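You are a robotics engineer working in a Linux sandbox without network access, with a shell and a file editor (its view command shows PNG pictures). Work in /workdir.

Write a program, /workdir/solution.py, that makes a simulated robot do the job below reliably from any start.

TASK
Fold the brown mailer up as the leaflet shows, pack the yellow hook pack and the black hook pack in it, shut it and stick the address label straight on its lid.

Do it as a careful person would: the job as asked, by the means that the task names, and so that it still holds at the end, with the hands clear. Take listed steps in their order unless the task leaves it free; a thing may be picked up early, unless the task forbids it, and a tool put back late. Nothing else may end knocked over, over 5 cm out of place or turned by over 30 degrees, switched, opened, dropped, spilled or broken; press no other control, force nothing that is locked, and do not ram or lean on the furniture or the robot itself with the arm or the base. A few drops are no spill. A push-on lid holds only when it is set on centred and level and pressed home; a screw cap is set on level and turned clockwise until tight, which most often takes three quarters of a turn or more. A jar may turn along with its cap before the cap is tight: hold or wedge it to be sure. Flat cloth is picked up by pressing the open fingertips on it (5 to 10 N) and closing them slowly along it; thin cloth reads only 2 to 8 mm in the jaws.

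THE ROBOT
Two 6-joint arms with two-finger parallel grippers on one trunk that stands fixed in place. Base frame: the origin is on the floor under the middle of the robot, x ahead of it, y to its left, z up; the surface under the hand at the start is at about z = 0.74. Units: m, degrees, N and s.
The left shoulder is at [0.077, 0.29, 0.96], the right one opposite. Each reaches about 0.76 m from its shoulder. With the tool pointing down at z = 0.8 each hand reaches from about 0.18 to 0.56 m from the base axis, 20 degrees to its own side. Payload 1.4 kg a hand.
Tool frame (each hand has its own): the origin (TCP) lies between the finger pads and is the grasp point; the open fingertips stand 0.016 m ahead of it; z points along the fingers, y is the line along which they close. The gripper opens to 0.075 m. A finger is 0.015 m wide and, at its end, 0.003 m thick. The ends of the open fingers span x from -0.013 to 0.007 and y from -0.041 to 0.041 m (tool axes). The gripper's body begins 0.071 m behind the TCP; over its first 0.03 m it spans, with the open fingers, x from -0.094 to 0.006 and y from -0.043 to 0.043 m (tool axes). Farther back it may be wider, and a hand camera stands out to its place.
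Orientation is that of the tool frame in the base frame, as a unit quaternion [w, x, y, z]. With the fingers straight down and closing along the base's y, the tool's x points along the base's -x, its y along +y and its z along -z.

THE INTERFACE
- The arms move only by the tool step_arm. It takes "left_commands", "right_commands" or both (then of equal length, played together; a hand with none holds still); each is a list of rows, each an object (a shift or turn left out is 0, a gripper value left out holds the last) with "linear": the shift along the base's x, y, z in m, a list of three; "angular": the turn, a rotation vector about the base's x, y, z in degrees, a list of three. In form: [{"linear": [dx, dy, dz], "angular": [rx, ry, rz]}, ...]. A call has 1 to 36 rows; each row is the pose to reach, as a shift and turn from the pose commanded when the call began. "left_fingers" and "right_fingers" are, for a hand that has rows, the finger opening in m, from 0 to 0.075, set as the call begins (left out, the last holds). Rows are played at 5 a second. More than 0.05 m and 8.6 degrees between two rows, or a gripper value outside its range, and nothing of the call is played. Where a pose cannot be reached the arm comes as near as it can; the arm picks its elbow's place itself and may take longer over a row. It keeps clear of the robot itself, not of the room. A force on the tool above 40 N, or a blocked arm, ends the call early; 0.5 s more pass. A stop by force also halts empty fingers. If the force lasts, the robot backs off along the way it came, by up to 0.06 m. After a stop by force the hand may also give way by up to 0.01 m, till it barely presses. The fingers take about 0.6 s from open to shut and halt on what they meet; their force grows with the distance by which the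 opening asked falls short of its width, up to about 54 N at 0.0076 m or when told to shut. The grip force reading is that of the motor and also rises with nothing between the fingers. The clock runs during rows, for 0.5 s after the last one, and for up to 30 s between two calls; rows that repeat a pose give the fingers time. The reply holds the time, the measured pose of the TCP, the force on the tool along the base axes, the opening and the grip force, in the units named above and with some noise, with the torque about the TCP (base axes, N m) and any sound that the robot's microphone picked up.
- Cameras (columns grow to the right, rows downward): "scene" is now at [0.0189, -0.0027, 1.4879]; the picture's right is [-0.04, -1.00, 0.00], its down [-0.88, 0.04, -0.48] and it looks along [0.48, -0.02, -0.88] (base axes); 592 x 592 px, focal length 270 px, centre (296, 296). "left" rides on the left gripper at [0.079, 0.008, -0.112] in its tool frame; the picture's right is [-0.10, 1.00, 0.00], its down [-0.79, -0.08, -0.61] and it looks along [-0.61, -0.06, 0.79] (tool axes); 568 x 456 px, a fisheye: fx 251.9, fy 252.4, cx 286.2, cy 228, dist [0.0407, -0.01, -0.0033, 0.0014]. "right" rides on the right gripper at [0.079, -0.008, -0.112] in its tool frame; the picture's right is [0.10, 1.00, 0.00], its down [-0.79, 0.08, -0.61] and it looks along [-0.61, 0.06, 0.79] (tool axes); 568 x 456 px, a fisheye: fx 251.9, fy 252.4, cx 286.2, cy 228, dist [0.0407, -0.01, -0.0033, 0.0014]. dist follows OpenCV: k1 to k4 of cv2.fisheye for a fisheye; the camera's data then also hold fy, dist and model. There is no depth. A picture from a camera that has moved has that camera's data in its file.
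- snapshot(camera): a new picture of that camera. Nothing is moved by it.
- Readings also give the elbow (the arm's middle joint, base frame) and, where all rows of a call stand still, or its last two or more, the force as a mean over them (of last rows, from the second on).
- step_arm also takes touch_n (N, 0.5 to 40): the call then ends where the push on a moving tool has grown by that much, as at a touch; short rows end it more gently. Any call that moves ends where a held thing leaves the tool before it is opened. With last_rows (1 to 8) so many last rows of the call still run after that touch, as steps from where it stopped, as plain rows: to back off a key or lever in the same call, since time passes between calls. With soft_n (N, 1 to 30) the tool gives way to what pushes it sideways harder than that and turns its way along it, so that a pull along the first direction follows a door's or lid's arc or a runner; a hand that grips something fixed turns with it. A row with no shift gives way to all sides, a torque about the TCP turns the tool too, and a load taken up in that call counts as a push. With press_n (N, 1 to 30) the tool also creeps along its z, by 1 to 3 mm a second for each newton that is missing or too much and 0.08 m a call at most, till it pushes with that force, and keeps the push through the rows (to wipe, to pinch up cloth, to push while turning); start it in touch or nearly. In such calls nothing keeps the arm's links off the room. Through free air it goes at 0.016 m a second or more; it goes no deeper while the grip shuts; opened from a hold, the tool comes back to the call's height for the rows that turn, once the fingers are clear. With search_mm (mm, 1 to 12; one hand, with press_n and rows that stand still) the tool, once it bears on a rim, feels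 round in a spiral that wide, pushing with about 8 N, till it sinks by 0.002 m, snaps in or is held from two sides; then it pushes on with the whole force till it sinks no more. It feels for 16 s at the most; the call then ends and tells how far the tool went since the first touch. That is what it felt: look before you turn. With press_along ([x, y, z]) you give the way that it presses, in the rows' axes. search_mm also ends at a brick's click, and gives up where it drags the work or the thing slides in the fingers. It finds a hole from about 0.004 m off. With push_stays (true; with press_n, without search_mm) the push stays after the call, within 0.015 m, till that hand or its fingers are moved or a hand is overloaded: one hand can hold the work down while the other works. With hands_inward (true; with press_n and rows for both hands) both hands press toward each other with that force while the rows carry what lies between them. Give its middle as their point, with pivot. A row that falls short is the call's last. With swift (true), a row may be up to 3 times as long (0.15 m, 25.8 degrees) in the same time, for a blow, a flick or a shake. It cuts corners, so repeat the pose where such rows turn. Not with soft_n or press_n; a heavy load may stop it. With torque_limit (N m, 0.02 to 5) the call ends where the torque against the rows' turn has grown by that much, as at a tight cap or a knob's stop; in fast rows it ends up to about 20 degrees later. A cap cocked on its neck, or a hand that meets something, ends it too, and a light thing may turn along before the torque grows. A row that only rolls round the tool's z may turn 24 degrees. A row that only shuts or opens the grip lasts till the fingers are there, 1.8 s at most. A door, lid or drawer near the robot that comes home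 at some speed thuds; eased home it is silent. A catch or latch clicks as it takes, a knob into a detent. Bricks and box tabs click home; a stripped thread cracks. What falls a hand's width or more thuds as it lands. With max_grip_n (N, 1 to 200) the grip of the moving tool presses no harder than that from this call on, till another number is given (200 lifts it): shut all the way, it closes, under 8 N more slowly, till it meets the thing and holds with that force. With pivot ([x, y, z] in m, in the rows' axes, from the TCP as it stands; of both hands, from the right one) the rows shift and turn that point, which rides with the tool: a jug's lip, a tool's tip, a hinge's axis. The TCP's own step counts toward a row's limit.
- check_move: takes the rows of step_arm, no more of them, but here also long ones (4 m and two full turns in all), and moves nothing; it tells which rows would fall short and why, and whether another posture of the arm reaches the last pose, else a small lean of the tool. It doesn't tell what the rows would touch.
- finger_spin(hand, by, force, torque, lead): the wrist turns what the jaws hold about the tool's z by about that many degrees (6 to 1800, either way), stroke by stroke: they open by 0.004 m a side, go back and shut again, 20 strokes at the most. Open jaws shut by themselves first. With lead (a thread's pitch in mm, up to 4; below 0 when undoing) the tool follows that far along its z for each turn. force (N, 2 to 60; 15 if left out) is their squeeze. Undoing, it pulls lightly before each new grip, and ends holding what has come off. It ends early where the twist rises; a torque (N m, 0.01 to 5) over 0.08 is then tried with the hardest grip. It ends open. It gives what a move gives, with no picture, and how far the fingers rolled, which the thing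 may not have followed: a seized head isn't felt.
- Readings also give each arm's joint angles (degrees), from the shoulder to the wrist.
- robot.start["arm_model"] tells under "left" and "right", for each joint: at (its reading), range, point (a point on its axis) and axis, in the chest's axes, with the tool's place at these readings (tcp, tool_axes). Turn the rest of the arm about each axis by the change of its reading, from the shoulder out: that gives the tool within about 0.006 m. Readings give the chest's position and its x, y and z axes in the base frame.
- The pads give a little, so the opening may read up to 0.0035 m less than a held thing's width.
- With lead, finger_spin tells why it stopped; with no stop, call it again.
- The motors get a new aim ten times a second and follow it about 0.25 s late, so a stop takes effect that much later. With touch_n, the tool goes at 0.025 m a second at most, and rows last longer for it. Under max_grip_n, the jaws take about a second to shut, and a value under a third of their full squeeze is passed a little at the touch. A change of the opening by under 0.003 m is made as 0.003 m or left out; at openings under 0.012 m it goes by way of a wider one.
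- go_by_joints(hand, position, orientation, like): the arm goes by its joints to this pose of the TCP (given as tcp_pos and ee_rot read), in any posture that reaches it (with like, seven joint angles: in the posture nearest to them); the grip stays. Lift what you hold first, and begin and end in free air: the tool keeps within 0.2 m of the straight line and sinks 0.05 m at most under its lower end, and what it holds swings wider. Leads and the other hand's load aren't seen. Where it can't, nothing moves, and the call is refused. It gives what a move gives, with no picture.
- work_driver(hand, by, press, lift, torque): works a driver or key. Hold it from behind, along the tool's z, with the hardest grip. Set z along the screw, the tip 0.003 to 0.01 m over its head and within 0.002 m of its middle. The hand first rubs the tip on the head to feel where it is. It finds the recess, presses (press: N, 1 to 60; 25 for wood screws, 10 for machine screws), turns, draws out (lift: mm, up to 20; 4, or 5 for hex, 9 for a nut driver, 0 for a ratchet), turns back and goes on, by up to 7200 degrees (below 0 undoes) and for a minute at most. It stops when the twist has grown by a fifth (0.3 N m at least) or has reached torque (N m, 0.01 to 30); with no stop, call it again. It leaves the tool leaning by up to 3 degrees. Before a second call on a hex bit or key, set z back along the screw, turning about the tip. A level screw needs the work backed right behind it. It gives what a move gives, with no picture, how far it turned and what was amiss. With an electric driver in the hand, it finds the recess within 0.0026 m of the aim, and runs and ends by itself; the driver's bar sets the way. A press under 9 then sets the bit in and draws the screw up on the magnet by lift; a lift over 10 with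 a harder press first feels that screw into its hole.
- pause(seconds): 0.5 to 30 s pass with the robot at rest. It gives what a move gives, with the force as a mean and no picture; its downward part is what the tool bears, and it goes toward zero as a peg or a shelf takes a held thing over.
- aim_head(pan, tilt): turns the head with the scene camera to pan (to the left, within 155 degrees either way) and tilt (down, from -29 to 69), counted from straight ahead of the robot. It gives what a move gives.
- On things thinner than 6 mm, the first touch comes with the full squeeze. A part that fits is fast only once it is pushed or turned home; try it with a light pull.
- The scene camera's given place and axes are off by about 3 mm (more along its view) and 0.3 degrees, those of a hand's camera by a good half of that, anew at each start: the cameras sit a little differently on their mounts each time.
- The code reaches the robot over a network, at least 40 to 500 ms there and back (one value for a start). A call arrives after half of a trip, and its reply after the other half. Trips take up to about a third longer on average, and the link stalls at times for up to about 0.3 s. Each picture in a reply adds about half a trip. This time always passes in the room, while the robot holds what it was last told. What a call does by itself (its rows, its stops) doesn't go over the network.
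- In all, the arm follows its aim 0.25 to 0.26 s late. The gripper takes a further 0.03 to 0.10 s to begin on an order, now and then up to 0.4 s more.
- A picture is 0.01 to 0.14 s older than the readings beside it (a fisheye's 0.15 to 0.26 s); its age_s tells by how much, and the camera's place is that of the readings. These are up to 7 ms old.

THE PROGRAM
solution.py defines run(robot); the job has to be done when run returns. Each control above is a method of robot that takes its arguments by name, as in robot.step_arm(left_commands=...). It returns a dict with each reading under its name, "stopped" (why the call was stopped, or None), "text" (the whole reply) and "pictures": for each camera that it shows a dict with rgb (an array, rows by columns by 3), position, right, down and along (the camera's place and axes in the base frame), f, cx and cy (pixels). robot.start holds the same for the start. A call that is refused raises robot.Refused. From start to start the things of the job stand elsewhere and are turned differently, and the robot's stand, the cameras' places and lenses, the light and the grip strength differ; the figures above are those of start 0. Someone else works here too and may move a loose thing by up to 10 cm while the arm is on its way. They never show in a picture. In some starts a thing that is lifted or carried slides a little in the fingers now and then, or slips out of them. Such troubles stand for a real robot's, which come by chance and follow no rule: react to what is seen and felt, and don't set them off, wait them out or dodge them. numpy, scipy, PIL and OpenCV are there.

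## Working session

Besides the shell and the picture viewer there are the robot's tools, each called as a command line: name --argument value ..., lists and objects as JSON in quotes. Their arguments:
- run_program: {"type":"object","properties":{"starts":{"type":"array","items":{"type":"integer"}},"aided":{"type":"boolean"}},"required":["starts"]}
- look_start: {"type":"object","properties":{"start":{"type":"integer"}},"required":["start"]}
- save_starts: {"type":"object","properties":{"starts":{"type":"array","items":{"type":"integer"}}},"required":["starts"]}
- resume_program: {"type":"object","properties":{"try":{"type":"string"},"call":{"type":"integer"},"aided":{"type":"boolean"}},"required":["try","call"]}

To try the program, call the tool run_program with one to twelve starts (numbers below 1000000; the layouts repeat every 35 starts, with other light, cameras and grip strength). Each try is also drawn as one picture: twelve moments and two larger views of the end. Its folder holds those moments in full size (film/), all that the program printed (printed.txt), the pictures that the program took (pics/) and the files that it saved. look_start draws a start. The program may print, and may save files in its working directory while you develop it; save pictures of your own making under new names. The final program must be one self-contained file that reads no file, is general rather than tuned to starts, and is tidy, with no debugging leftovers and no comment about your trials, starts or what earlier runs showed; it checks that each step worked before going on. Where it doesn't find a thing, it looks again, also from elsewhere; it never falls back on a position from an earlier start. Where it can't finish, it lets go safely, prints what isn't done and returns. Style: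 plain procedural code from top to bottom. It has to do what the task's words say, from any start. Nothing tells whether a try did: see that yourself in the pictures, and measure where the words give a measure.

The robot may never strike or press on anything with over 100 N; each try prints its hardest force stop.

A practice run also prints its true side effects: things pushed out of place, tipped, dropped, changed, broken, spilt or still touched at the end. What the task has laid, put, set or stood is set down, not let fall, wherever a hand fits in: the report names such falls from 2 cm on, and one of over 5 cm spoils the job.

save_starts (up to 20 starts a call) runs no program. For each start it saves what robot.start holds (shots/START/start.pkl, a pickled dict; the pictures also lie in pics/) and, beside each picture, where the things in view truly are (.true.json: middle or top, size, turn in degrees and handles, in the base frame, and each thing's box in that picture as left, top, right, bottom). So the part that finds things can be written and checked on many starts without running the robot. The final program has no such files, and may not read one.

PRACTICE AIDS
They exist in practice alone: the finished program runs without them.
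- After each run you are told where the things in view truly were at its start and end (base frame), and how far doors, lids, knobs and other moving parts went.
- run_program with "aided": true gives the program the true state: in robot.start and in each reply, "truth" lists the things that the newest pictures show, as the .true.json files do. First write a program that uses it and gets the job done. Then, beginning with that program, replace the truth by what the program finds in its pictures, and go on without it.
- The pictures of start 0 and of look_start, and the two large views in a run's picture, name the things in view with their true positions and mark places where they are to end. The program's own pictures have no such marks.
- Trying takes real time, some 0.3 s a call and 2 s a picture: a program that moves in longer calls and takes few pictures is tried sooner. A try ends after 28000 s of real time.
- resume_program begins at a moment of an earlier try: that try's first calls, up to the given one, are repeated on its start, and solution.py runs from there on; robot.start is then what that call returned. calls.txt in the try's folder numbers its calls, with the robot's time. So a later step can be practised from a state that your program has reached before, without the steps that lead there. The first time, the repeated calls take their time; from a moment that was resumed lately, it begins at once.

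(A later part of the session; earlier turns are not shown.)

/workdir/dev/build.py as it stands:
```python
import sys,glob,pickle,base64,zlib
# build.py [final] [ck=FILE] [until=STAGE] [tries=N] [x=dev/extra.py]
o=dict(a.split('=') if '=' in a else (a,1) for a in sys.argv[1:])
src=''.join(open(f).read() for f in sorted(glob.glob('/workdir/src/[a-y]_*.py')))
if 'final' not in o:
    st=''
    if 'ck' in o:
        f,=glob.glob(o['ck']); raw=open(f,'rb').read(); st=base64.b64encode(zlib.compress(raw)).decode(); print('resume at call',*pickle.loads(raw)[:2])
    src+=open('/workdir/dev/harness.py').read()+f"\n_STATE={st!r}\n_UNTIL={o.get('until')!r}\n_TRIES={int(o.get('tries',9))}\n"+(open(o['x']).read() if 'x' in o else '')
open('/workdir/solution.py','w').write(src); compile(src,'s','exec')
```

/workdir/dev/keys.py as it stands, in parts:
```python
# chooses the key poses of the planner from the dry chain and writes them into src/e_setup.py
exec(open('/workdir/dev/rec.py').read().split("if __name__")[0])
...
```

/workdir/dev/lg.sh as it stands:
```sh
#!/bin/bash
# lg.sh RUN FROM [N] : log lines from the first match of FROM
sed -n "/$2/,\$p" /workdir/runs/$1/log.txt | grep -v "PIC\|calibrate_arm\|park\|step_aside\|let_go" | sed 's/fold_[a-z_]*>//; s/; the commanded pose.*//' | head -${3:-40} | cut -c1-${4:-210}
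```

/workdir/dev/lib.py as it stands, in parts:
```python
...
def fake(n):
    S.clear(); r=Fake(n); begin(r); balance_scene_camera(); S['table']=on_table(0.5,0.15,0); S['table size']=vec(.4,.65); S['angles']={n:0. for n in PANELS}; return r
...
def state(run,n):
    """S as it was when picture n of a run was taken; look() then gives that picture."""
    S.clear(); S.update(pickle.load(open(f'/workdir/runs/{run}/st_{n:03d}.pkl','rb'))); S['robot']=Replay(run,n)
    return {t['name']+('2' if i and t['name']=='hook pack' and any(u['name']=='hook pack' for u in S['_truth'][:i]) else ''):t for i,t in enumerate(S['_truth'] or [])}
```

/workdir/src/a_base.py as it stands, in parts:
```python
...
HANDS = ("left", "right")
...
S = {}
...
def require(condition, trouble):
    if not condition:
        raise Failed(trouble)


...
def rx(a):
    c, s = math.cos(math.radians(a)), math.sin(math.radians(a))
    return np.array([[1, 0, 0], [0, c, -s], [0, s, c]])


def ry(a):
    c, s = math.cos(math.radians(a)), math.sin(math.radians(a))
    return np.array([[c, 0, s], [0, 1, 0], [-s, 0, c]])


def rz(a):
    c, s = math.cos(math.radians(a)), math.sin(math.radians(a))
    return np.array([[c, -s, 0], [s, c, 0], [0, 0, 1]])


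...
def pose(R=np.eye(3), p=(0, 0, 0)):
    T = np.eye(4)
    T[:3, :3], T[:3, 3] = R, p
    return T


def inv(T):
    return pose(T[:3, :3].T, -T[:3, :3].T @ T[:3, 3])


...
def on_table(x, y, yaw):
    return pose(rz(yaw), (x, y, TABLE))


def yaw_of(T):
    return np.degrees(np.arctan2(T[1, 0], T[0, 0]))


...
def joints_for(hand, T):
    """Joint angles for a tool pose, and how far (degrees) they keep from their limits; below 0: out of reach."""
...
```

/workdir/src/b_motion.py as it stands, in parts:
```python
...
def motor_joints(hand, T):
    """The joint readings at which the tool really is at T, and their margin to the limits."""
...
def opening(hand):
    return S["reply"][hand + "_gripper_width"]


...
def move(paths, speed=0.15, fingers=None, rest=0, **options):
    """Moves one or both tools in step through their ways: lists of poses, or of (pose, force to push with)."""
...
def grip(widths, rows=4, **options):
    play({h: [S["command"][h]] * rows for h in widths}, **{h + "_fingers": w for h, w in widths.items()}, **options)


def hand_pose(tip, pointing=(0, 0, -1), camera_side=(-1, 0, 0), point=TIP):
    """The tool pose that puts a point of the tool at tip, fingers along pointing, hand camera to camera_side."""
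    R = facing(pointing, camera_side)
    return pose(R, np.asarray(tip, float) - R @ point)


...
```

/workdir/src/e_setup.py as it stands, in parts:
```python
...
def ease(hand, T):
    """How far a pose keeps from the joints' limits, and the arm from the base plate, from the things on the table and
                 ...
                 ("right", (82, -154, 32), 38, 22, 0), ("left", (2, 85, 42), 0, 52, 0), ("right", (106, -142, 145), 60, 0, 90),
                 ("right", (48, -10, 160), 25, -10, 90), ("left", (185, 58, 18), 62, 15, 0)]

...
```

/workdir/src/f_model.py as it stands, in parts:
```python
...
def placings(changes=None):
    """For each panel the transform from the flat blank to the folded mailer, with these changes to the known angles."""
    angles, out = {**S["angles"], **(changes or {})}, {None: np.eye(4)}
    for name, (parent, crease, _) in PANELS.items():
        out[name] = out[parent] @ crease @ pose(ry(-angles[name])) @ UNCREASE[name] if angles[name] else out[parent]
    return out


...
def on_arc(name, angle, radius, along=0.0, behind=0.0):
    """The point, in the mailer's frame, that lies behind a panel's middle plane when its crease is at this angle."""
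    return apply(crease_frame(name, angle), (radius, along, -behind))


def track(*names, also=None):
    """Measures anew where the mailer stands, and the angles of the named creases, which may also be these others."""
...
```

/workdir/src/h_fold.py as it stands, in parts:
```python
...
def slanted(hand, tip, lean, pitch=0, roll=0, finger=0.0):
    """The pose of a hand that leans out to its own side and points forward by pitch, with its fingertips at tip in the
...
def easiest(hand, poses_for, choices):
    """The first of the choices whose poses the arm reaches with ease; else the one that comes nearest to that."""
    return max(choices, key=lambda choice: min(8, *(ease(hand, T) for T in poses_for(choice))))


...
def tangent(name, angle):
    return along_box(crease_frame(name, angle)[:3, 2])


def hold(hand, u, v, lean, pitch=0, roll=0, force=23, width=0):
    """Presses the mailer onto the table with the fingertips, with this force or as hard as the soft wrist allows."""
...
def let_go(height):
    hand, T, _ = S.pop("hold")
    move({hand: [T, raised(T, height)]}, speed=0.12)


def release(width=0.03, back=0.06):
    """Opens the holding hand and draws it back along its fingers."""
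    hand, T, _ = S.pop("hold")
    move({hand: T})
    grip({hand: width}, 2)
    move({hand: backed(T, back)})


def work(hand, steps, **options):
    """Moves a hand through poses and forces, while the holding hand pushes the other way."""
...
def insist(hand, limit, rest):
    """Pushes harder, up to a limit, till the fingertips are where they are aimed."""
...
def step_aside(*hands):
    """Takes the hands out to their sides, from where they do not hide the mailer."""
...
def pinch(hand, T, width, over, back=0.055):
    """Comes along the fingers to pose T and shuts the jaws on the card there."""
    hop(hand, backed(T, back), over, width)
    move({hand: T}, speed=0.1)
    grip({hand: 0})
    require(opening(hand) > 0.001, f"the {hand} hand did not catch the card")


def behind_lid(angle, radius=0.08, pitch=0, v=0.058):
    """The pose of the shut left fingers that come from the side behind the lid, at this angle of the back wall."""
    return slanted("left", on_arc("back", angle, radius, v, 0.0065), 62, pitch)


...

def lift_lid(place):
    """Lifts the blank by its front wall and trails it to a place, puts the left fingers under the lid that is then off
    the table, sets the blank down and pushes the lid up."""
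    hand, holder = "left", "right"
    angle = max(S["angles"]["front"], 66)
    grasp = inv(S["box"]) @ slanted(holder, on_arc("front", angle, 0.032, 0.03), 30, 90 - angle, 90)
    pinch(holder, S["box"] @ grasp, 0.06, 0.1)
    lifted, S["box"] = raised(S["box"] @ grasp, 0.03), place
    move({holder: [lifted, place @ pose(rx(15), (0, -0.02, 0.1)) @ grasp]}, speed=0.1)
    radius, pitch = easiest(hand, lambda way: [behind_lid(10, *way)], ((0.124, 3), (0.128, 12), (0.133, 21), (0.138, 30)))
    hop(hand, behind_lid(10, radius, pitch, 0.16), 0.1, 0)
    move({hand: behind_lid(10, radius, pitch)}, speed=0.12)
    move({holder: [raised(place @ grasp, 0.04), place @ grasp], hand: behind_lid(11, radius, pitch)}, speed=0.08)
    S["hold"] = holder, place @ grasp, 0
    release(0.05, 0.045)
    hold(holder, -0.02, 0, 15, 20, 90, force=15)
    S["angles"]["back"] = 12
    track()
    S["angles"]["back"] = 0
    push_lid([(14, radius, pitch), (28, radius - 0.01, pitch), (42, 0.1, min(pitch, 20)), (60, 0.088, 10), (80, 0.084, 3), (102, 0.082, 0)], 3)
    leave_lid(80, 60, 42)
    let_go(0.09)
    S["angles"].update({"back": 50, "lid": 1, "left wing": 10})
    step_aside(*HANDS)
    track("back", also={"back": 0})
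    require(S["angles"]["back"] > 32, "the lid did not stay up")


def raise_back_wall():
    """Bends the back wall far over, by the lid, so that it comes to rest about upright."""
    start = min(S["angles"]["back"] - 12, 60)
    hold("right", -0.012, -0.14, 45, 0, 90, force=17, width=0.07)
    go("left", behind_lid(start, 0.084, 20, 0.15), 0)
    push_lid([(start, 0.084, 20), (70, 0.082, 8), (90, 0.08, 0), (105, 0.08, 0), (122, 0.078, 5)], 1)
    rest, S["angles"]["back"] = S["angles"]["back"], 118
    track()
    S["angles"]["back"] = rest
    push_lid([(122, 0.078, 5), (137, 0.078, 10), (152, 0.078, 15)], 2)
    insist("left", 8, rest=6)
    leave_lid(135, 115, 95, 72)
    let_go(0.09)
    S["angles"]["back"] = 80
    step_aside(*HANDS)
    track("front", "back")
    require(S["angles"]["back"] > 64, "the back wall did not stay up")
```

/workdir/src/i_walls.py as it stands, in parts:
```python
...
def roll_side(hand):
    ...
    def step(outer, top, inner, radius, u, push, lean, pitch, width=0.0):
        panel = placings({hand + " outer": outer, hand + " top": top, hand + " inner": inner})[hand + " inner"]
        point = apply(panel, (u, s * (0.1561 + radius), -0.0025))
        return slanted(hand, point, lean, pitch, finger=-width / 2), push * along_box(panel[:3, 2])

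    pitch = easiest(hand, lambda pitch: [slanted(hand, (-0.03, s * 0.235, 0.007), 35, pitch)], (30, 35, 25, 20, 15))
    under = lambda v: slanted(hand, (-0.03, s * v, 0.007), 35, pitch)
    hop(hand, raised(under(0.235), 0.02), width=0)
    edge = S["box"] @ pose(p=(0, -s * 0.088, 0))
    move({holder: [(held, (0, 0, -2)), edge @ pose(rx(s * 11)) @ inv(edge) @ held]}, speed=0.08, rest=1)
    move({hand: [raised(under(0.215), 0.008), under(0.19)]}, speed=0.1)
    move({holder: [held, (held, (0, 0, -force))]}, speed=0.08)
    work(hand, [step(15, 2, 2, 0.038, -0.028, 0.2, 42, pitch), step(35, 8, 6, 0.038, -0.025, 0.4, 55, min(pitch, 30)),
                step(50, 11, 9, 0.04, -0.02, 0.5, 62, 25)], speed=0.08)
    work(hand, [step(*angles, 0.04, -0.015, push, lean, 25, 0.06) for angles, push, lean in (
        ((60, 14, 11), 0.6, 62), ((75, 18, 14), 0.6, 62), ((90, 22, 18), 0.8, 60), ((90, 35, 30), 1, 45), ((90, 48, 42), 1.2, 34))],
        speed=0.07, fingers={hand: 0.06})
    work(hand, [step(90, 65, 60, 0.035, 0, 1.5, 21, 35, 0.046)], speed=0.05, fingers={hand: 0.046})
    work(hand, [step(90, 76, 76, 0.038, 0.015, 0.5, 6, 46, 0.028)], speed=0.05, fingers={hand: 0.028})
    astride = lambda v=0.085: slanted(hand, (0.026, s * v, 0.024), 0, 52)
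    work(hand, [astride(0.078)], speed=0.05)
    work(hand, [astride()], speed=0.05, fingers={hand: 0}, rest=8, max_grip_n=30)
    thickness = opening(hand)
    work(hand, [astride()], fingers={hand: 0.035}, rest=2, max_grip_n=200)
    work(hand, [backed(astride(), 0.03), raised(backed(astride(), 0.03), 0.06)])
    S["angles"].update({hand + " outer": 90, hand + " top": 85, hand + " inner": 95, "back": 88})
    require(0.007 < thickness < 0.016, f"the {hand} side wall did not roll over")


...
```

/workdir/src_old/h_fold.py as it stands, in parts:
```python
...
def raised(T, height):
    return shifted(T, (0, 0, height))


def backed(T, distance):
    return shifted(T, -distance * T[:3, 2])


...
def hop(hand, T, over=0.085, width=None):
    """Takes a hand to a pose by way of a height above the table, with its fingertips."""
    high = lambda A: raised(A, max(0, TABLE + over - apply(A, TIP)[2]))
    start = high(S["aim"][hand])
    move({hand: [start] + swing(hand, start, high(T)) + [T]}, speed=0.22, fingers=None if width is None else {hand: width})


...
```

```bash
cd /workdir && dev/lg.sh 071_start0 "^80 " 10 190; python3 - <<'EOF'
exec(open('/workdir/dev/lib.py').read())
state('071_start0',90); print(S['box'][:2,3],yaw_of(S['box']))
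S['angles']['back']=0
for r,p in ((0.124, 3), (0.128, 12), (0.133, 21), (0.138, 30)): print(r,p,ease('left',behind_lid(10,r,p)),motor_joints('left',behind_lid(10,r,p)), joints_for('left',behind_lid(10,r,p))[1])
EOF
```

```text
80 pinch>grip R(-70,-30,31)d(6,4,2)F(0,-0,1)w2.3 | F=63 box+8,-2,-1 t1
81 lift_lid R(-70,-57,122)d(-1,1,-1)F(2,1,1)w2.3 | F=49 box-4,-20,-0 t21
82 lift_lid>hop L(180,160,17)d(1,-2,-3)F(-5,-1,0)w0.0 |  box-4,-20,-0 t21
83 lift_lid L(180,58,17)d(1,1,-3)F(11,0,-4)w0.0 |  box-4,-23,-1 t21
84 lift_lid L(179,58,19)d(-3,2,-7)F(5,-1,-4)w0.0 R(-70,-30,31)d(3,-5,1)F(1,-2,4)w2.3 | F=76 B=2 lw=5 box+5,-14,-4 t13
85 lift_lid>release R(-70,-30,31)d(3,-4,1)F(1,-1,4)w2.3 |  box+5,-14,-4 t13
86 release>grip R(-70,-30,31)d(0,-2,-0)F(0,1,2)w49.9 | F=51 B=-0 lw=1 box+7,-31,-10
87 lift_lid>release R(-85,-53,66)d(0,-2,-2)F(-1,1,-1)w49.9 |  box+7,-31,-10
88 hold>hop R(-20,0,28)d(-1,-0,-1)F(-1,-1,3)w0.0 |  box+7,-31,-10
89 lift_lid>hold R(-20,0,3)d(3,2,8)F(-2,1,18)w0.0 |  box+7,-31,-10
[ 0.4 -0. ] -0.7934742727349713
0.124 3 11.71612088810659 (array([11.5, 71. , 61.9, 18.4, 30.6, 19.1]), np.float64(28.582204850392138)) 10.298375982553441
0.128 12 19.355108014353497 (array([11.7, 66.3, 71.7,  5.1, 32.2, 18.2]), np.float64(30.193360638555966)) 27.05284705400578
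0.133 21 21.473561838558286 (array([11.9, 63. , 79.5, -7.2, 33.8, 16.9]), np.float64(31.759043503615146)) 30.542104188705004
0.138 30 23.926068979551257 (array([ 12.1,  60.8,  86.1, -19.1,  35.3,  15.3]), np.float64(33.2588206131198)) 31.822391932856995
```

```bash
cd /workdir && cat > dev/t_under.py <<'EOF'
exec(open('/workdir/dev/lib.py').read())
fake(0)
def on_wing(back, lid, fold, swivel,u=0.165):
    return placings({"back": back, "lid": lid - back, "left wing": fold})["left wing"] @ hand_pose((u, 0.09, 0.0015), rz(swivel) @ (0, -1, 0))
places=[(0.35,0,0),(0.35,0.07,0),(0.38,-0.05,-10),(0.43,0.03,-4),(0.36,0.18,8)]
for sw in (-5,0,5,10):
  for fold in (26,36):
    out=[]
    for pl in places:
        P=on_table(*pl); S['box']=P
        c=P@pose(rx(15), (0, -0.02, 0.1)) @ pose(ry(19), (-0.003, 0, -0.018)) @ on_wing(4, 10, fold, sw)
        out.append(' '.join('%3.0f'%ease('left',T) for T in (c,P@on_wing(24,24,fold,sw),P@on_wing(45,42,fold,sw),P@on_wing(70,62,fold,sw),P@on_wing(108,94,12,sw))))
    print(sw,fold,' | '.join(out))
EOF
python3 dev/t_under.py
```

```text
-5 26   3  26  29  31   4 | -12  24  23  22   5 | -81   7  27  29  15 | -94 -23  24  24   8 | -15  24  21  16 -40
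-5 36 -17  37  40  37   4 | -16  34  34  34   5 | -90  20  38  41  15 | -100   1  35  36   8 | -14  33  30  25 -40
0 26  27  27  29  30 -20 |  21  23  22  21 -30 | -59  26  27  28  -3 | -72  15  23  23  -4 |  10  22  18  12 -53
0 36  16  38  41  31 -20 |  16  34  34  33 -30 | -69  36  39  41  -3 | -79  27  35  35  -4 |  11  31  27  22 -53
5 26  41  28  30  14 -42 |  35  23  22  20 -80 | -38  27  28  29 -26 | -51  24  23  23 -40 |  24  20  15   9 -40
5 36  32  39  42  17 -42 |  30  34  33  22 -80 | -49  38  39  31 -26 | -59  35  35  35 -40 |  24  30  26  21 -40
10 26  43  30  30  -1 -59 |  41  23  22   2 -93 | -19  28  29  15 -44 | -30  25  24  18 -58 |  37  18  14   9 -51
10 36  44  41  37   3 -59 |  41  34  34   6 -93 | -30  39  41  18 -44 | -39  36  36  22 -58 |  35  29  25  15 -51
```

```bash
cd /workdir && python3 - <<'EOF'
p='src/h_fold.py'; s=open(p).read()
a=s.index('def behind_lid('); b=s.index('def lift_lid('); c=s.index('def raise_back_wall(')
helpers=s[a:b]
s=s[:a]+'''def on_wing(back, lid, fold):
    """The pose, in the mailer's frame, of the left jaws on the lid's wing: at these slopes of the back wall and the lid,
    and this fold of the wing."""
    return placings({"back": back, "lid": lid - back, "left wing": fold})["left wing"] @ hand_pose((0.168, 0.09, 0.0015), (-0.06, -1, 0))


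def lift_lid(place):
    """Lifts the blank by its front wall and trails it to a place, takes the wing of the lid that is then off the table,
    sets the blank down and pulls the lid up."""
    hand, holder = "left", "right"
    angle = max(S["angles"]["front"], 66)
    grasp = inv(S["box"]) @ slanted(holder, on_arc("front", angle, 0.032, 0.03), 30, 90 - angle, 90)
    drooping = pose(ry(19), (-0.003, 0, -0.023)) @ on_wing(4, 10, 22)
    aloft = easiest(hand, lambda T: [T @ drooping], [place @ pose(rz(yaw) @ rx(15), (0, -0.02, 0.1)) for yaw in (0, 7, 14, 21)])
    pinch(holder, S["box"] @ grasp, 0.06, 0.1)
    hop(hand, backed(aloft @ drooping, 0.07), 0.1, 0.066)
    move({holder: [raised(S["box"] @ grasp, 0.03), aloft @ grasp]}, speed=0.1, rest=2)
    move({hand: aloft @ drooping}, speed=0.1)
    grip({hand: 0})
    caught = opening(hand) > 0.001
    S["box"] = place
    move({holder: [raised(place @ grasp, 0.04), place @ grasp],
          hand: [raised(place @ on_wing(12, 12, 24), 0.025), place @ on_wing(24, 24, 26)]}, speed=0.08)
    require(caught, "the lid's wing was not caught")
    S["hold"] = holder, place @ grasp, 0
    release(0.05, 0.045)
    hold(holder, -0.02, 0, 15, 20, 90, force=15)
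    S["angles"].update({"back": 22, "lid": 2, "left wing": 26})
    track()
    bent = lambda a: np.sign(a) * min(abs(a), 8 + 0.37 * abs(a))
    work(hand, [(S["box"] @ on_wing(back, lid, fold), (0.057 * bent(back) - 0.049 * bent(lid - back)) * tangent("back", back))
                for back, lid, fold in ((24, 24, 26), (42, 39, 26), (60, 54, 23), (80, 70, 20), (100, 86, 18))], speed=0.07, rest=3)
    work(hand, [S["box"] @ on_wing(75, 70, 15), S["box"] @ on_wing(52, 52, 12)], speed=0.07)
    work(hand, [S["aim"][hand]], fingers={hand: 0.03}, rest=2)
    work(hand, [backed(S["aim"][hand], 0.06)])
    let_go(0.09)
    S["angles"].update({"back": 46, "lid": 0, "left wing": 10})
    step_aside(*HANDS)
    track("back", also={"back": 0})
    require(S["angles"]["back"] > 30, "the lid did not stay up")


'''+helpers+s[c:]
open(p,'w').write(s)
p='src/e_setup.py'; s=open(p).read()
s=s.replace('("left", (185, 58, 18), 62, 15, 0)]','("left", (155, 88, 50), 64, 20, -20)]')
open(p,'w').write(s)
EOF
python3 dev/build.py ck='runs/067_start0/ck_*_fold_back_wall.pkl' tries=1
```

```text
resume at call 77 fold_back_wall
```

resume_program --try "067_start0" --call 77 --aided true

```text
start 0: the program ran to its end; ended at 331 s after 71 calls; force stops 0; side effects: none; picture: runs/072_start0/film.png
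truly, at the start (base frame, m): brown mailer middle [0.391, 0.018, 0.741], turned -100.0 degrees; hook pack middle [0.32, 0.259, 0.749], turned -74.0 degrees; brown mailer inside top [0.395, 0.017, 0.743], turned -100.0 degrees; hook pack middle [0.467, 0.33, 0.749], turned 12.0 degrees; address label middle [0.5, -0.372, 0.815], turned -109.0 degrees; brown mailer right front ear middle [0.287, -0.075, 0.741], turned to -0.0 degrees (shut 90.0, open 0.0); brown mailer right outer wall middle [0.37, -0.099, 0.741], turned to -0.0 degrees (shut 90.0, open 0.0); brown mailer right wall top middle [0.364, -0.133, 0.741], turned to 0.0 degrees (shut 90.0, open 0.0); brown mailer right inner wall middle [0.358, -0.165, 0.741], turned to 0.0 degrees (shut 90.0, open 0.0); brown mailer front wall middle [0.306, 0.033, 0.741], turned to 0.0 degrees (shut 90.0, open 0.0); brown mailer right back ear middle [0.456, -0.106, 0.741], turned to 0.0 degrees (shut 90.0, open 0.0); brown mailer left front ear middle [0.327, 0.141, 0.741], turned to -0.0 degrees (shut 90.0, open 0.0); brown mailer back wall middle [0.477, 0.002, 0.741], turned to -0.0 degrees (shut 90.0, open 0.0); brown mailer left outer wall middle [0.413, 0.135, 0.741], turned to -0.0 degrees (shut 90.0, open 0.0); brown mailer left wall top middle [0.419, 0.168, 0.741], turned to 0.0 degrees (shut 90.0, open 0.0); brown mailer left inner wall middle [0.425, 0.201, 0.741], turned to 0.0 degrees (shut 90.0, open 0.0)
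truly, at the end (base frame, m): brown mailer middle [0.399, -0.01, 0.741], turned -88.0 degrees; hook pack middle [0.32, 0.259, 0.749], turned -74.0 degrees; brown mailer inside top [0.403, -0.01, 0.743], turned -88.0 degrees; hook pack middle [0.467, 0.33, 0.749], turned 12.0 degrees; address label middle [0.5, -0.372, 0.815], turned -109.0 degrees; brown mailer left lid wing middle [0.468, 0.09, 0.857], turned to 12.3 degrees (shut 90.0, open 0.0); brown mailer left inner wall middle [0.397, 0.099, 0.81], turned to 61.5 degrees (shut 90.0, open 0.0); brown mailer left wall top middle [0.396, 0.122, 0.788], turned to 35.9 degrees (shut 90.0, open 0.0); brown mailer left back ear middle [0.434, 0.08, 0.774], turned to 80.2 degrees (shut 90.0, open 0.0); brown mailer left outer wall middle [0.397, 0.1, 0.763], turned to 44.6 degrees (shut 90.0, open 0.0); brown mailer lid middle [0.475, -0.008, 0.856], turned to 0.9 degrees (shut 90.0, open 0.0); brown mailer left front ear middle [0.341, 0.078, 0.78], turned to 77.6 degrees (shut 90.0, open 0.0); brown mailer tuck flap middle [0.488, -0.008, 0.937], turned to 1.2 degrees (shut 90.0, open 0.0); brown mailer right inner wall middle [0.405, -0.196, 0.743], turned to 0.2 degrees (shut 90.0, open 0.0); brown mailer back wall middle [0.461, -0.009, 0.772], turned to 80.0 degrees (shut 90.0, open 0.0); brown mailer right lid wing middle [0.478, -0.108, 0.856], turned to -1.1 degrees (shut 90.0, open 0.0)
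truly, parts that move: brown mailer right front ear turns from 90 (shut) to 0 (open) degrees: -0 at the start, -0 to 25.1 on the way, 20.1 at the end; brown mailer right outer wall turns from 90 (shut) to 0 (open) degrees: -0 at the start, -0.1 to 4.5 on the way, 0.4 at the end; brown mailer right wall top turns from 90 (shut) to 0 (open) degrees: 0 at the start, 0 to 3.4 on the way, 1.1 at the end; brown mailer right inner wall turns from 90 (shut) to 0 (open) degrees: 0 at the start, -0.1 to 0.2 on the way, 0.2 at the end; brown mailer front wall turns from 90 (shut) to 0 (open) degrees: 0 at the start, 0 to 89.4 on the way, 51.7 at the end; brown mailer right back ear turns from 90 (shut) to 0 (open) degrees: 0 at the start, -21.9 to 0.1 on the way, -7 at the end; brown mailer left front ear turns from 90 (shut) to 0 (open) degrees: -0 at the start, -0 to 155.8 on the way, 77.6 at the end; brown mailer back wall turns from 90 (shut) to 0 (open) degrees: -0 at the start, -0 to 118.3 on the way, 80 at the end
[147] fold_side_left B=80 Lid=1 T=1 lfe=78 lbe=80 lo=45 lt=36 li=62 lw=12 rw=-1
Failed('the tabs of the left side wall did not click home')
calls 148 t=330 B=80 Lid=1 T=1 lfe=78 lbe=80 lo=45 lt=36 li=62 lw=12 rw=-1
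```

```bash
cd /workdir && dev/lg.sh 072_start0 "^82 " 75 180
```

```text
82 lift_lid R(-69,-75,122)d(-2,-0,-2)F(2,2,-2)w2.3 | F=49 box-9,-33,+4 t21
83 lift_lid L(147,84,66)d(-3,1,-8)F(11,2,-3)w65.8 |  box-9,-33,+4 t21
84 lift_lid>grip L(147,84,66)d(-4,-1,-3)F(3,0,1)w2.0 | F=44 B=4 Lid=7 T=3 lw=22 box-11,-32,+4 t25
85 lift_lid L(156,89,52)d(-7,-2,-4)F(8,2,1)w2.0 R(-70,-30,31)d(3,-2,2)F(-1,-1,4)w2.3 | F=72 B=7 Lid=9 lw=27 box+4,-8,-1 t9
86 lift_lid>release R(-70,-30,31)d(2,-1,2)F(-0,-0,4)w2.3 | F=70 box+3,-6,-1 t6
87 release>grip R(-70,-30,31)d(-1,-3,-2)F(0,1,2)w49.9 | F=51 box+1,-7,+0 t6
88 lift_lid>release R(-85,-53,66)d(1,-1,1)F(2,4,-2)w49.9 |  box-0,-8,+0 t6
89 hold>hop R(-20,0,28)d(-1,-1,3)F(-0,-0,2)w0.0 |  box-0,-8,+0 t6
90 lift_lid>hold R(-20,0,3)d(2,4,8)F(-1,0,20)w0.0 | B=19 Lid=4 box-0,-8,+0
   track 0.90 box-1,-5,+0 at [391.1 -13.8] -4
92 lift_lid L(45,89,112)d(5,3,-8)F(5,-0,-3)w2.0 R(-20,3,3)d(2,4,7)F(-6,-1,22)w0.0 | B=95 Lid=-9 lw=20 box-1,-5,+0
93 lift_lid L(123,90,91)d(-2,5,-9)F(-6,-0,0)w2.0 R(-20,3,3)d(3,4,8)F(-2,2,17)w0.0 | B=52 Lid=-0 lw=13 box-1,-5,+0
94 lift_lid L(123,90,91)d(0,4,-5)F(-2,1,1)w30.2 R(-20,3,3)d(3,4,8)F(-1,2,17)w0.0 | B=46 box+0,-5,+0
95 lift_lid L(115,148,102)d(-1,3,2)F(-6,-4,2)w30.2 R(-20,3,3)d(3,4,8)F(-2,1,18)w0.0 | B=42 box+0,-5,+0
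   track 0.87 box-0,-5,+0 back 46/-999 at [391.5 -13.8] -4
99 hold>hop R(-12,-140,28)d(-0,0,0)F(-0,-0,2)w69.9 | rfe=23 box-0,-4,+0
100 raise_back_wall>hold R(-12,-140,3)d(2,3,7)F(-1,-0,25)w69.9 | rfe=20 box+2,-0,-2
101 raise_back_wall>go L(130,150,43)d(0,1,1)F(-6,-2,1)w0.0 |  box+2,-0,-2
102 raise_back_wall>push_lid L(21,58,71)d(2,2,-4)F(4,1,-1)w0.0 R(-12,-140,3)d(2,4,8)F(-2,-2,19)w69.9 | B=118 box-10,+4,+2
   track 0.94 box+1,-4,-0 at [380.9  -4.8] -2
104 raise_back_wall>push_lid L(-9,58,44)d(9,-2,8)F(4,2,3)w0.0 R(-7,-148,3)d(2,2,7)F(-4,-0,21)w69.9 | Lid=12 lbe=-7 rbe=-8 box-1,-4,+1
105 raise_back_wall>insist L(-9,58,44)d(6,-3,5)F(5,-0,4)w0.0 R(-7,-148,3)d(2,3,7)F(0,-1,21)w69.9 | lbe=-16 rbe=-16 box-1,-4,+1
106 raise_back_wall>insist L(-9,58,44)d(3,-2,3)F(5,-1,4)w0.0 R(-7,-148,3)d(2,2,8)F(-1,-2,21)w69.9 | lbe=-22 rbe=-22 box-1,-4,+1
107 raise_back_wall>leave_lid L(89,150,79)d(-1,-1,2)F(-7,-2,2)w0.0 R(-7,-148,3)d(3,1,7)F(-4,-1,25)w69.6 | lbe=-7 rbe=-7 box-3,-3,+2
   track 0.96 box-0,-4,-1 front 47/-999 back 83/-999 at [379.3  -2.9] 1
===== fold_side_left t=252 rfe=20 lbe=-7 rbe=-7 lw=12 rw=-1
111 pinch>hop R(-86,-71,68)d(-1,-4,-2)F(-0,0,-1)w60.0 |  box-0,-4,-1
112 hold_front_wall>pinch R(-70,-42,31)d(0,-2,-1)F(-3,-3,3)w60.0 | B=82 box-0,-4,-1
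113 pinch>grip R(-70,-42,31)d(6,4,3)F(-1,-1,1)w2.3 | F=63 B=78 box+9,-2,-1 t1
114 hold_front_wall R(-58,-42,33)d(7,4,5)F(-4,-2,12)w2.6 | F=86 box+5,-4,-1
   track 0.96 box-0,-5,-0 back 78/78 at [384.1  -2.4] 0
116 hop L(87,154,27)d(-1,1,-4)F(-1,1,2)w0.0 |  box-0,-5,-0
117 fold_back_ear L(82,124,28)d(2,7,-5)F(4,3,-1)w0.0 R(-62,-43,33)d(7,4,5)F(-2,0,10)w2.6 |  box-0,-5,-0
118 bend L(40,48,22)d(2,0,1)F(-4,2,2)w0.0 R(-62,-43,33)d(8,4,5)F(0,1,14)w2.6 | B=71 Lid=0 lbe=150 box-0,-5,-0
119 fold_back_ear L(-10,90,85)d(-2,-2,-2)F(-0,-1,-4)w0.0 R(-62,-43,33)d(7,4,5)F(0,-2,11)w2.6 | lbe=80 box-0,-5,-0
120 hop L(-75,122,44)d(-5,-0,-3)F(-0,-1,1)w0.0 |  box-0,-5,-0
121 bend L(-35,52,46)d(-4,-0,-0)F(2,1,-2)w0.0 R(-62,-43,33)d(6,3,5)F(1,-0,8)w2.3 | lfe=156 box-0,-5,-0
122 fold_front_ear L(-10,100,90)d(-3,2,-1)F(3,-2,1)w0.0 R(-62,-43,33)d(7,4,5)F(-0,-1,9)w2.6 | lfe=83 box-0,-5,-0
123 right_back_wall>go L(104,150,71)d(-0,-0,-2)F(-5,-1,2)w0.0 |  box-0,-5,-0
124 right_back_wall>push_lid L(52,58,82)d(11,2,1)F(5,0,-1)w0.0 R(-62,-43,33)d(7,3,5)F(-0,0,8)w2.6 | F=89 B=92 Lid=4 box-0,-6,-1 t3
125 right_back_wall>leave_lid L(89,150,79)d(-2,1,0)F(-5,-2,0)w0.0 R(-62,-43,33)d(7,3,5)F(-2,-1,9)w2.6 | F=86 B=83 box-0,-6,-0
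126 roll_side>hop L(-30,235,27)d(5,1,-0)F(0,0,3)w0.0 | Lid=1 box-0,-6,-0
127 roll_side R(-62,-50,41)d(4,2,5)F(1,2,2)w2.6 | ro=4 rt=3 box-0,-7,-0 t8
128 roll_side L(-30,190,7)d(3,8,-4)F(-0,3,3)w0.0 |  box+2,-12,-0 t7
129 roll_side R(-62,-43,33)d(7,0,5)F(-3,-6,14)w2.6 | lo=10 lt=8 li=7 ro=1 box+1,-10,-0
130 roll_side L(-20,148,90)d(-0,2,-3)F(-1,-1,-1)w0.0 R(-62,-43,33)d(7,0,5)F(-2,-3,14)w2.6 | lo=46 box+1,-10,-0
131 roll_side L(-8,68,56)d(1,-0,3)F(2,-0,0)w60.6 R(-62,-43,33)d(7,0,5)F(0,-3,13)w2.3 | B=79 lfe=90 lbe=93 lo=90 lt=59 li=20 box+1,-10,-0
132 roll_side L(5,73,42)d(-2,-4,2)F(-1,1,5)w46.7 R(-62,-43,33)d(7,0,5)F(1,-0,11)w2.3 | lbe=90 lo=88 lt=72 li=50 box+1,-10,-0
133 roll_side L(16,74,32)d(-3,-1,0)F(-3,3,4)w27.8 R(-62,-43,33)d(7,1,5)F(-2,-2,14)w2.3 | lt=65 li=88 box+1,-10,-1
134 roll_side L(26,78,24)d(-3,-3,2)F(-3,3,3)w27.8 R(-62,-43,33)d(7,1,5)F(-3,-5,13)w2.6 | li=94 box+1,-10,-1
135 roll_side L(26,85,24)d(-2,-2,1)F(1,-2,-3)w8.7 R(-62,-43,33)d(7,1,5)F(-2,-3,13)w2.6 | B=81 lo=90 lt=62 li=118 box+2,-10,-1
136 roll_side L(26,85,24)d(-2,-3,2)F(-0,-1,-2)w34.8 R(-62,-43,33)d(7,1,5)F(-3,-3,12)w2.6 | lt=57 li=106 box+2,-10,-1
137 roll_side L(2,85,102)d(1,-1,1)F(1,-1,-3)w34.8 R(-62,-43,33)d(7,1,5)F(-3,-3,14)w2.6 | lfe=83 lbe=80 lo=50 lt=36 li=62 box+1,-9,-0
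138 release R(-62,-43,33)d(4,-2,2)F(-2,-3,6)w2.6 |  box+1,-9,-0
139 release>grip R(-62,-43,33)d(2,-2,-0)F(-1,-1,2)w30.4 | F=54 box+16,-8,+1 t1
140 release R(-64,-77,83)d(0,0,1)F(1,1,-2)w30.4 | F=51 box+16,-8,+2
   track 0.42 box-9,-10,+3 at [409.6   0.1] -1
143 press_side>hop L(-0,82,85)d(1,0,-1)F(-0,0,3)w49.6 |  box-9,-10,+3
144 press_side L(-0,82,65)d(2,-1,4)F(-2,1,4)w49.6 | lt=39 li=69 box-9,-10,+3
145 press_side L(-0,82,65)d(3,-3,6)F(-1,1,15)w49.6 | li=71 box-9,-10,+3
146 press_side L(-0,82,65)d(4,-2,6)F(-2,1,20)w49.6 | lo=48 lt=37 box-9,-10,+3
147 press_side L(-0,82,116)d(1,4,2)F(0,-0,-2)w49.6 | lfe=78 lo=45 li=62 box-10,-10,+3
FAILED Failed('the tabs of the left side wall did not click home') B=80 Lid=1 T=1 lfe=78 lbe=80 lo=45 lt=36 li=62 lw=12 rw=-1
===== end t=330 cpu=4 B=80 Lid=1 T=1 lfe=78 lbe=80 lo=45 lt=36 li=62 lw=12 rw=-1
```

```bash
cd /workdir && grep -l "click" runs/*/printed.txt runs/*/log.txt 2>/dev/null | head -20; grep -n "click" runs/0[3-6]*/printed.txt | cut -c1-220 | head -12
```

```text
runs/051_start0/printed.txt
runs/053_start0/printed.txt
runs/072_start0/printed.txt
runs/072_start0/log.txt
runs/051_start0/printed.txt:19:  ! 130 heard: click, click
runs/053_start0/printed.txt:1:  ! 176 heard: click, click
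```

```bash
cd /workdir && cut -c1-200 runs/051_start0/printed.txt | head -24; echo; cut -c1-200 runs/053_start0/printed.txt | head -8; echo; cut -c1-200 runs/052_start0/printed.txt | tail -22
```

```text
[118] tilted: F=86 B=83 lfe=84 rfe=21 rbe=-1 ro=3 rt=5 ri=1 | box [0.379, -0.006, 0.761] 4.0 t8
[120] down: F=88 B=82 lfe=84 rfe=21 lbe=84 rbe=-1 lo=10 lt=9 li=8 rt=1 | box [0.38, -0.008, 0.741] 4.0 t0
  l tip [-20.7 150.1  86.6] aim [-20.  148.2  90.5] F [-0.7  0.5 -0.8] w 0.0 rot [0.4 0.6 0.5]
[121] 50: F=88 lfe=84 rfe=21 lbe=84 rbe=-1 lo=47 lt=9 li=8 rt=1 lw=12 
  l tip [-16.1  65.7  99.6] aim [-15.   63.  102.1] F [-1.3  5.   2.1] w 60.0 rot [0.3 0.6 0.5]
[122] 90: F=88 lfe=90 rfe=21 lbe=90 rbe=-1 lo=90 lt=16 li=12 rt=1 lw=12 
  l tip [-15.1  44.7  72.8] aim [-15.   43.1  71.2] F [0.3 2.4 1.5] w 60.0 rot [-0.2  0.3  0.4]
[123] flat: F=88 B=82 lfe=90 rfe=21 lbe=90 lo=90 lt=63 li=20 rt=1 lw=12 
  l tip [-0.4 49.1 49.4] aim [ 0.  51.1 48.7] F [-0.  -0.6  3.9] w 46.1 rot [-0.9  0.4 -0.1]
[124] 125: F=88 B=82 lfe=90 rfe=21 lbe=90 lo=90 lt=71 li=53 rt=1 lw=12 
  l tip [11.4 62.  30. ] aim [15.  60.2 32.6] F [-1.7  2.6  2.8] w 28.4 rot [ 0.1  0.8 -0.2]
[125] 158: F=88 B=83 lfe=90 rfe=21 lbe=90 lo=90 lt=77 li=79 rt=1 lw=12 
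  l tip [24.7 76.6 22.8] aim [26. 78. 21.] F [-3.5  2.7  7.7] w 28.4 rot [-0.2  0.2 -0.2]
[126] at: F=88 B=83 lfe=90 rfe=21 lbe=90 lo=90 lt=81 li=78 rt=1 lw=12 | box [0.381, -0.008, 0.741] 4.0 t0
  l tip [25.8 84.4 24.3] aim [26. 85. 21.] F [-2.1  3.2  5.4] w 9.0 rot [-0.1  0.1 -0.5]
[128] pinch: F=87 B=84 lfe=90 rfe=21 lbe=90 lo=90 lt=72 li=109 rt=1 lw=12 | box [0.381, -0.009, 0.742] 3.0 t0
  l tip [25.7 84.3 24.4] aim [26. 85. 21.] F [-1.9  0.2  4.6] w 9.3 rot [-0.2  0.1 -0.4]
[129] light: F=87 B=84 lfe=90 rfe=21 lbe=90 lo=90 lt=72 li=108 rt=1 lw=12 
  ! 130 heard: click, click
  l tip [26.8 80.6 23.8] aim [26. 85. 14.] F [-7.1  3.1 17.7] w 9.3 rot [-0.9 -0.5 -0.3]
[130] down 5: F=87 B=87 lfe=90 rfe=21 lbe=90 lo=90 lt=82 li=98 rt=1 lw=12 | box [0.381, -0.009, 0.741] 3.0 t0
  ! 131 stopped in row 4 (left hand): the arm was blocked; the commanded pose is now the measured one
  l tip [27.7 82.6 24. ] aim [27.7 82.6 24. ] F [-0.6  2.   4.9] w 9.3 rot [0. 0. 0.]
[131] down 10: F=88 B=88 lfe=90 rfe=21 lbe=90 lo=90 lt=90 li=91 rt=1 lw=12 | box [0.384, -0.009, 0.742] 3.0 t1

  ! 176 heard: click, click
  r tip [ -4.3 -80.1  67.4] aim [ -0.  -82.   65.5] F [0.6 1.3 3.2] w 49.9 rot [-0.4  0.4  0.4]
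[176] at: F=89 B=88 T=1 rfe=90 rbe=90 lt=89 ro=90 rt=82 ri=97 
  r tip [ -3.6 -80.4  68.1] aim [ -0.  -82.   65.5] F [-2.3 -1.3  5.7] w 49.9 rot [-0.4  0.3  0.4]
[178] 3: F=89 B=89 T=1 rfe=90 rbe=90 lt=89 ro=90 rt=82 ri=97 
  r tip [ -2.9 -80.4  68.7] aim [ -0.  -82.   65.5] F [-1.4 -0.4  9.1] w 49.9 rot [-0.4  0.3  0.4]
[179] 6: F=89 B=89 T=1 rfe=90 rbe=90 lt=89 ro=90 rt=82 ri=97 
  r tip [ -2.6 -79.8  69.2] aim [ -0.  -82.   65.5] F [ 0.1  0.6 13.9] w 49.9 rot [-0.4  0.2  0.5]

[145] held: F=88 B=88 lfe=90 rfe=21 lbe=90 rbe=-1 lo=90 lt=89 li=90 rt=1 | box [0.367, -0.009, 0.742] 4.0 t0
[149] back ear: F=88 lfe=90 rfe=21 lbe=90 rbe=86 lo=90 lt=89 li=90 rt=1 
[152] front ear: F=89 B=88 lfe=90 rfe=87 lbe=90 rbe=86 lo=90 lt=89 li=90 rt=1 
[154] tilted: F=89 B=88 lfe=90 rfe=87 lbe=90 lo=90 lt=89 li=90 rt=1 ri=1 lw=12 | box [0.365, -0.008, 0.76] 3.0 t12
[156] down: F=89 B=88 lfe=90 rfe=87 lbe=90 rbe=86 lo=90 lt=89 li=90 ro=14 rt=9 ri=8 | box [0.367, -0.007, 0.742] 4.0 t0
[157] 50: F=89 lfe=90 rfe=87 lbe=90 rbe=86 lo=90 lt=89 li=90 ro=50 rt=8 ri=7 
  r tip [-18.3 -44.7  69.9] aim [-15.  -43.1  71.2] F [-2.1 -1.5 -0.5] w 60.3 rot [0.4 0.5 0.3]
[158] flat: F=88 lfe=90 rfe=90 lbe=90 rbe=90 lo=90 lt=89 li=90 ro=90 rt=75 ri=12 | box [0.367, -0.007, 0.741] 4.0 t0
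  r tip [  9.4 -62.1  29.9] aim [ 15.  -60.2  32.6] F [-0.8 -2.5  3.3] w 26.7 rot [0.2 0.7 0.1]
[160] 158: F=89 B=88 lfe=90 rfe=89 lbe=90 rbe=89 lo=90 lt=89 li=90 ro=89 rt=98 ri=56 | box [0.367, -0.006, 0.742] 4.0 t0
  r tip [ 21.4 -80.9  23.7] aim [ 26. -85.  26.] F [-0.9 -0.6 -0.5] w 17.4 rot [2.1 0.5 0.8]
[162] pinch: F=88 B=88 lfe=90 rfe=90 lbe=90 rbe=90 lo=90 lt=89 li=90 ro=90 rt=79 ri=89 | box [0.368, -0.006, 0.742] 4.0 t0
  r tip [ 25.4 -81.4  27.4] aim [ 26. -85.  23.] F [-2.7 -0.3 15.6] w 8.7 rot [ 1.3 -0.7  1.2]
[164] 8: F=88 lfe=90 rfe=90 lbe=90 rbe=90 lo=90 lt=89 li=90 ro=90 rt=77 ri=103 | box [0.368, -0.005, 0.741] 5.0 t0
  r tip [ 26.6 -79.6  29.6] aim [ 26. -85.  23.] F [-1.6 -0.7 17.8] w 8.7 rot [ 1.3 -1.1  1. ]
[165] 13: F=88 lfe=90 rfe=90 lbe=90 rbe=90 lo=90 lt=89 li=90 ro=90 rt=78 ri=103 
  r tip [ 26.1 -81.3  27.1] aim [ 26. -85.  23.] F [-2.4 -0.9 22.2] w 8.7 rot [ 1.  -0.9  1. ]
[166] 18: F=88 lfe=90 rfe=90 lbe=90 rbe=90 lo=90 lt=89 li=90 ro=90 rt=78 ri=102 
False
[169] rolled: F=88 lfe=90 rfe=90 lbe=90 rbe=90 lo=90 lt=89 li=90 ro=90 rt=79 ri=100 | box [0.367, -0.006, 0.742] 4.0 t0
[174] parked: lfe=90 rfe=90 lo=90 lt=89 li=90 ro=90 rt=79 ri=100 lw=12 | box [0.367, -0.006, 0.741] 4.0 t0
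CHECKPOINT e 174
```

```bash
cd /workdir && python3 - <<'EOF'
p='src/i_walls.py'; s=open(p).read()
a=s.index('    work(hand, [step(90, 65, 60, 0.035'); b=s.index('    work(hand, [astride()], fingers={hand: 0.035}')
s=s[:a]+'''    work(hand, [step(90, 68, 55, 0.028, 0, 2, 21, 35, 0.046)], speed=0.05, fingers={hand: 0.046})
    work(hand, [step(90, 82, 70, 0.036, 0.015, 1, 6, 46, 0.028)], speed=0.05, fingers={hand: 0.028})
    astride = lambda v=0.085, z=0.021: slanted(hand, (0.026, s * v, z), 0, 52)
    work(hand, [astride(0.078)], speed=0.05)
    work(hand, [astride()], speed=0.05, fingers={hand: 0}, rest=8, max_grip_n=5)
    work(hand, [(astride(z=0.017), (0, 0, -12))], rest=3)
    thickness = opening(hand)
    work(hand, [astride()])
'''+s[b:]
s=s.replace("((90, 35, 30), 1, 45), ((90, 48, 42), 1.2, 34))],","((90, 35, 30), 1, 45), ((90, 52, 38), 1.2, 34))],")
s=s.replace('''    move({holder: [held, (held, (0, 0, -force))]}, speed=0.08)
''','''    move({holder: [held, (held, (0, 0, -force))]}, speed=0.08)
    S["angles"].update({hand + " outer": 11, hand + " top": 8, hand + " inner": 7})
    track()
''')
s=s.replace("work(hand, [step(*angles, 0.04, -0.015, push, lean, 25, 0.06) for angles, push, lean in (\n        ((60, 14, 11), 0.6, 62), ((75, 18, 14), 0.6, 62), ((90, 22, 18), 0.8, 60), ((90, 35, 30), 1, 45), ((90, 52, 38), 1.2, 34))],",
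"work(hand, [step(*way, 25, 0.06) for way in (\n        (60, 14, 11, 0.04, -0.015, 0.6, 62), (75, 18, 14, 0.038, -0.015, 0.6, 62), (90, 22, 18, 0.035, -0.015, 0.8, 60),\n        (90, 35, 30, 0.031, -0.015, 1.1, 45), (90, 52, 38, 0.028, -0.015, 1.5, 34))],")
open(p,'w').write(s)
p='src/h_fold.py'; s=open(p).read()
s=s.replace('''(152, 0.078, 15)], 2)
    insist("left", 8, rest=6)''','''(152, 0.078, 15)], 2)
    insist("left", 4, rest=3)''')
open(p,'w').write(s)
EOF
python3 dev/build.py ck='runs/072_start0/ck_*_fold_side_left.pkl' tries=1
```

```text
resume at call 110 fold_side_left
```

resume_program --try "072_start0" --call 110 --aided true

```text
start 0: the program ran to its end; ended at 335 s after 41 calls; force stops 0; side effects: none; picture: runs/073_start0/film.png
truly, at the start (base frame, m): brown mailer middle [0.391, 0.018, 0.741], turned -100.0 degrees; hook pack middle [0.32, 0.259, 0.749], turned -74.0 degrees; brown mailer inside top [0.395, 0.017, 0.743], turned -100.0 degrees; hook pack middle [0.467, 0.33, 0.749], turned 12.0 degrees; address label middle [0.5, -0.372, 0.815], turned -109.0 degrees; brown mailer right front ear middle [0.287, -0.075, 0.741], turned to -0.0 degrees (shut 90.0, open 0.0); brown mailer right outer wall middle [0.37, -0.099, 0.741], turned to -0.0 degrees (shut 90.0, open 0.0); brown mailer right wall top middle [0.364, -0.133, 0.741], turned to 0.0 degrees (shut 90.0, open 0.0); brown mailer right inner wall middle [0.358, -0.165, 0.741], turned to 0.0 degrees (shut 90.0, open 0.0); brown mailer front wall middle [0.306, 0.033, 0.741], turned to 0.0 degrees (shut 90.0, open 0.0); brown mailer right back ear middle [0.456, -0.106, 0.741], turned to 0.0 degrees (shut 90.0, open 0.0); brown mailer left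 front ear middle [0.327, 0.141, 0.741], turned to -0.0 degrees (shut 90.0, open 0.0); brown mailer back wall middle [0.477, 0.002, 0.741], turned to -0.0 degrees (shut 90.0, open 0.0); brown mailer left outer wall middle [0.413, 0.135, 0.741], turned to -0.0 degrees (shut 90.0, open 0.0); brown mailer left wall top middle [0.419, 0.168, 0.741], turned to 0.0 degrees (shut 90.0, open 0.0); brown mailer left inner wall middle [0.425, 0.201, 0.741], turned to 0.0 degrees (shut 90.0, open 0.0)
truly, at the end (base frame, m): brown mailer middle [0.394, -0.059, 0.741], turned -84.0 degrees; hook pack middle [0.32, 0.259, 0.749], turned -74.0 degrees; brown mailer inside top [0.398, -0.059, 0.743], turned -84.0 degrees; hook pack middle [0.467, 0.33, 0.749], turned 12.0 degrees; address label middle [0.5, -0.372, 0.815], turned -109.0 degrees; brown mailer left lid wing middle [0.463, 0.048, 0.856], turned to 12.3 degrees (shut 90.0, open 0.0); brown mailer left inner wall middle [0.382, 0.055, 0.805], turned to 66.2 degrees (shut 90.0, open 0.0); brown mailer left wall top middle [0.379, 0.077, 0.783], turned to 35.4 degrees (shut 90.0, open 0.0); brown mailer left back ear middle [0.424, 0.034, 0.776], turned to 80.4 degrees (shut 90.0, open 0.0); brown mailer left outer wall middle [0.382, 0.053, 0.761], turned to 38.3 degrees (shut 90.0, open 0.0); brown mailer right front ear middle [0.338, -0.174, 0.77], turned to 20.2 degrees (shut 90.0, open 0.0); brown mailer left front ear middle [0.327, 0.03, 0.778], turned to 64.6 degrees (shut 90.0, open 0.0); brown mailer right lid wing middle [0.49, -0.149, 0.854], turned to -1.1 degrees (shut 90.0, open 0.0); brown mailer right wall top middle [0.411, -0.211, 0.742], turned to 0.8 degrees (shut 90.0, open 0.0); brown mailer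 right inner wall middle [0.414, -0.244, 0.742], turned to 0.1 degrees (shut 90.0, open 0.0); brown mailer lid middle [0.478, -0.05, 0.854], turned to 0.2 degrees (shut 90.0, open 0.0)
truly, parts that move: brown mailer right front ear turns from 90 (shut) to 0 (open) degrees: -0 at the start, -0 to 25.1 on the way, 20.2 at the end; brown mailer right outer wall turns from 90 (shut) to 0 (open) degrees: -0 at the start, -0.1 to 4.5 on the way, 0.3 at the end; brown mailer right wall top turns from 90 (shut) to 0 (open) degrees: 0 at the start, 0 to 4 on the way, 0.8 at the end; brown mailer right inner wall turns from 90 (shut) to 0 (open) degrees: 0 at the start, -0.1 to 0.2 on the way, 0.1 at the end; brown mailer front wall turns from 90 (shut) to 0 (open) degrees: 0 at the start, 0 to 89.1 on the way, 54.7 at the end; brown mailer right back ear turns from 90 (shut) to 0 (open) degrees: 0 at the start, -21.9 to 0.1 on the way, -7 at the end; brown mailer left front ear turns from 90 (shut) to 0 (open) degrees: -0 at the start, -0 to 155.9 on the way, 64.6 at the end; brown mailer back wall turns from 90 (shut) to 0 (open) degrees: -0 at the start, -0 to 118.3 on the way, 79.6 at the end
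[150] fold_side_left lfe=65 rfe=20 lbe=80 lo=38 lt=35 li=66 rt=1 lw=12 rw=-1
Failed('the tabs of the left side wall did not click home')
calls 151 t=334 lfe=65 rfe=20 lbe=80 lo=38 lt=35 li=66 rt=1 lw=12 rw=-1
```

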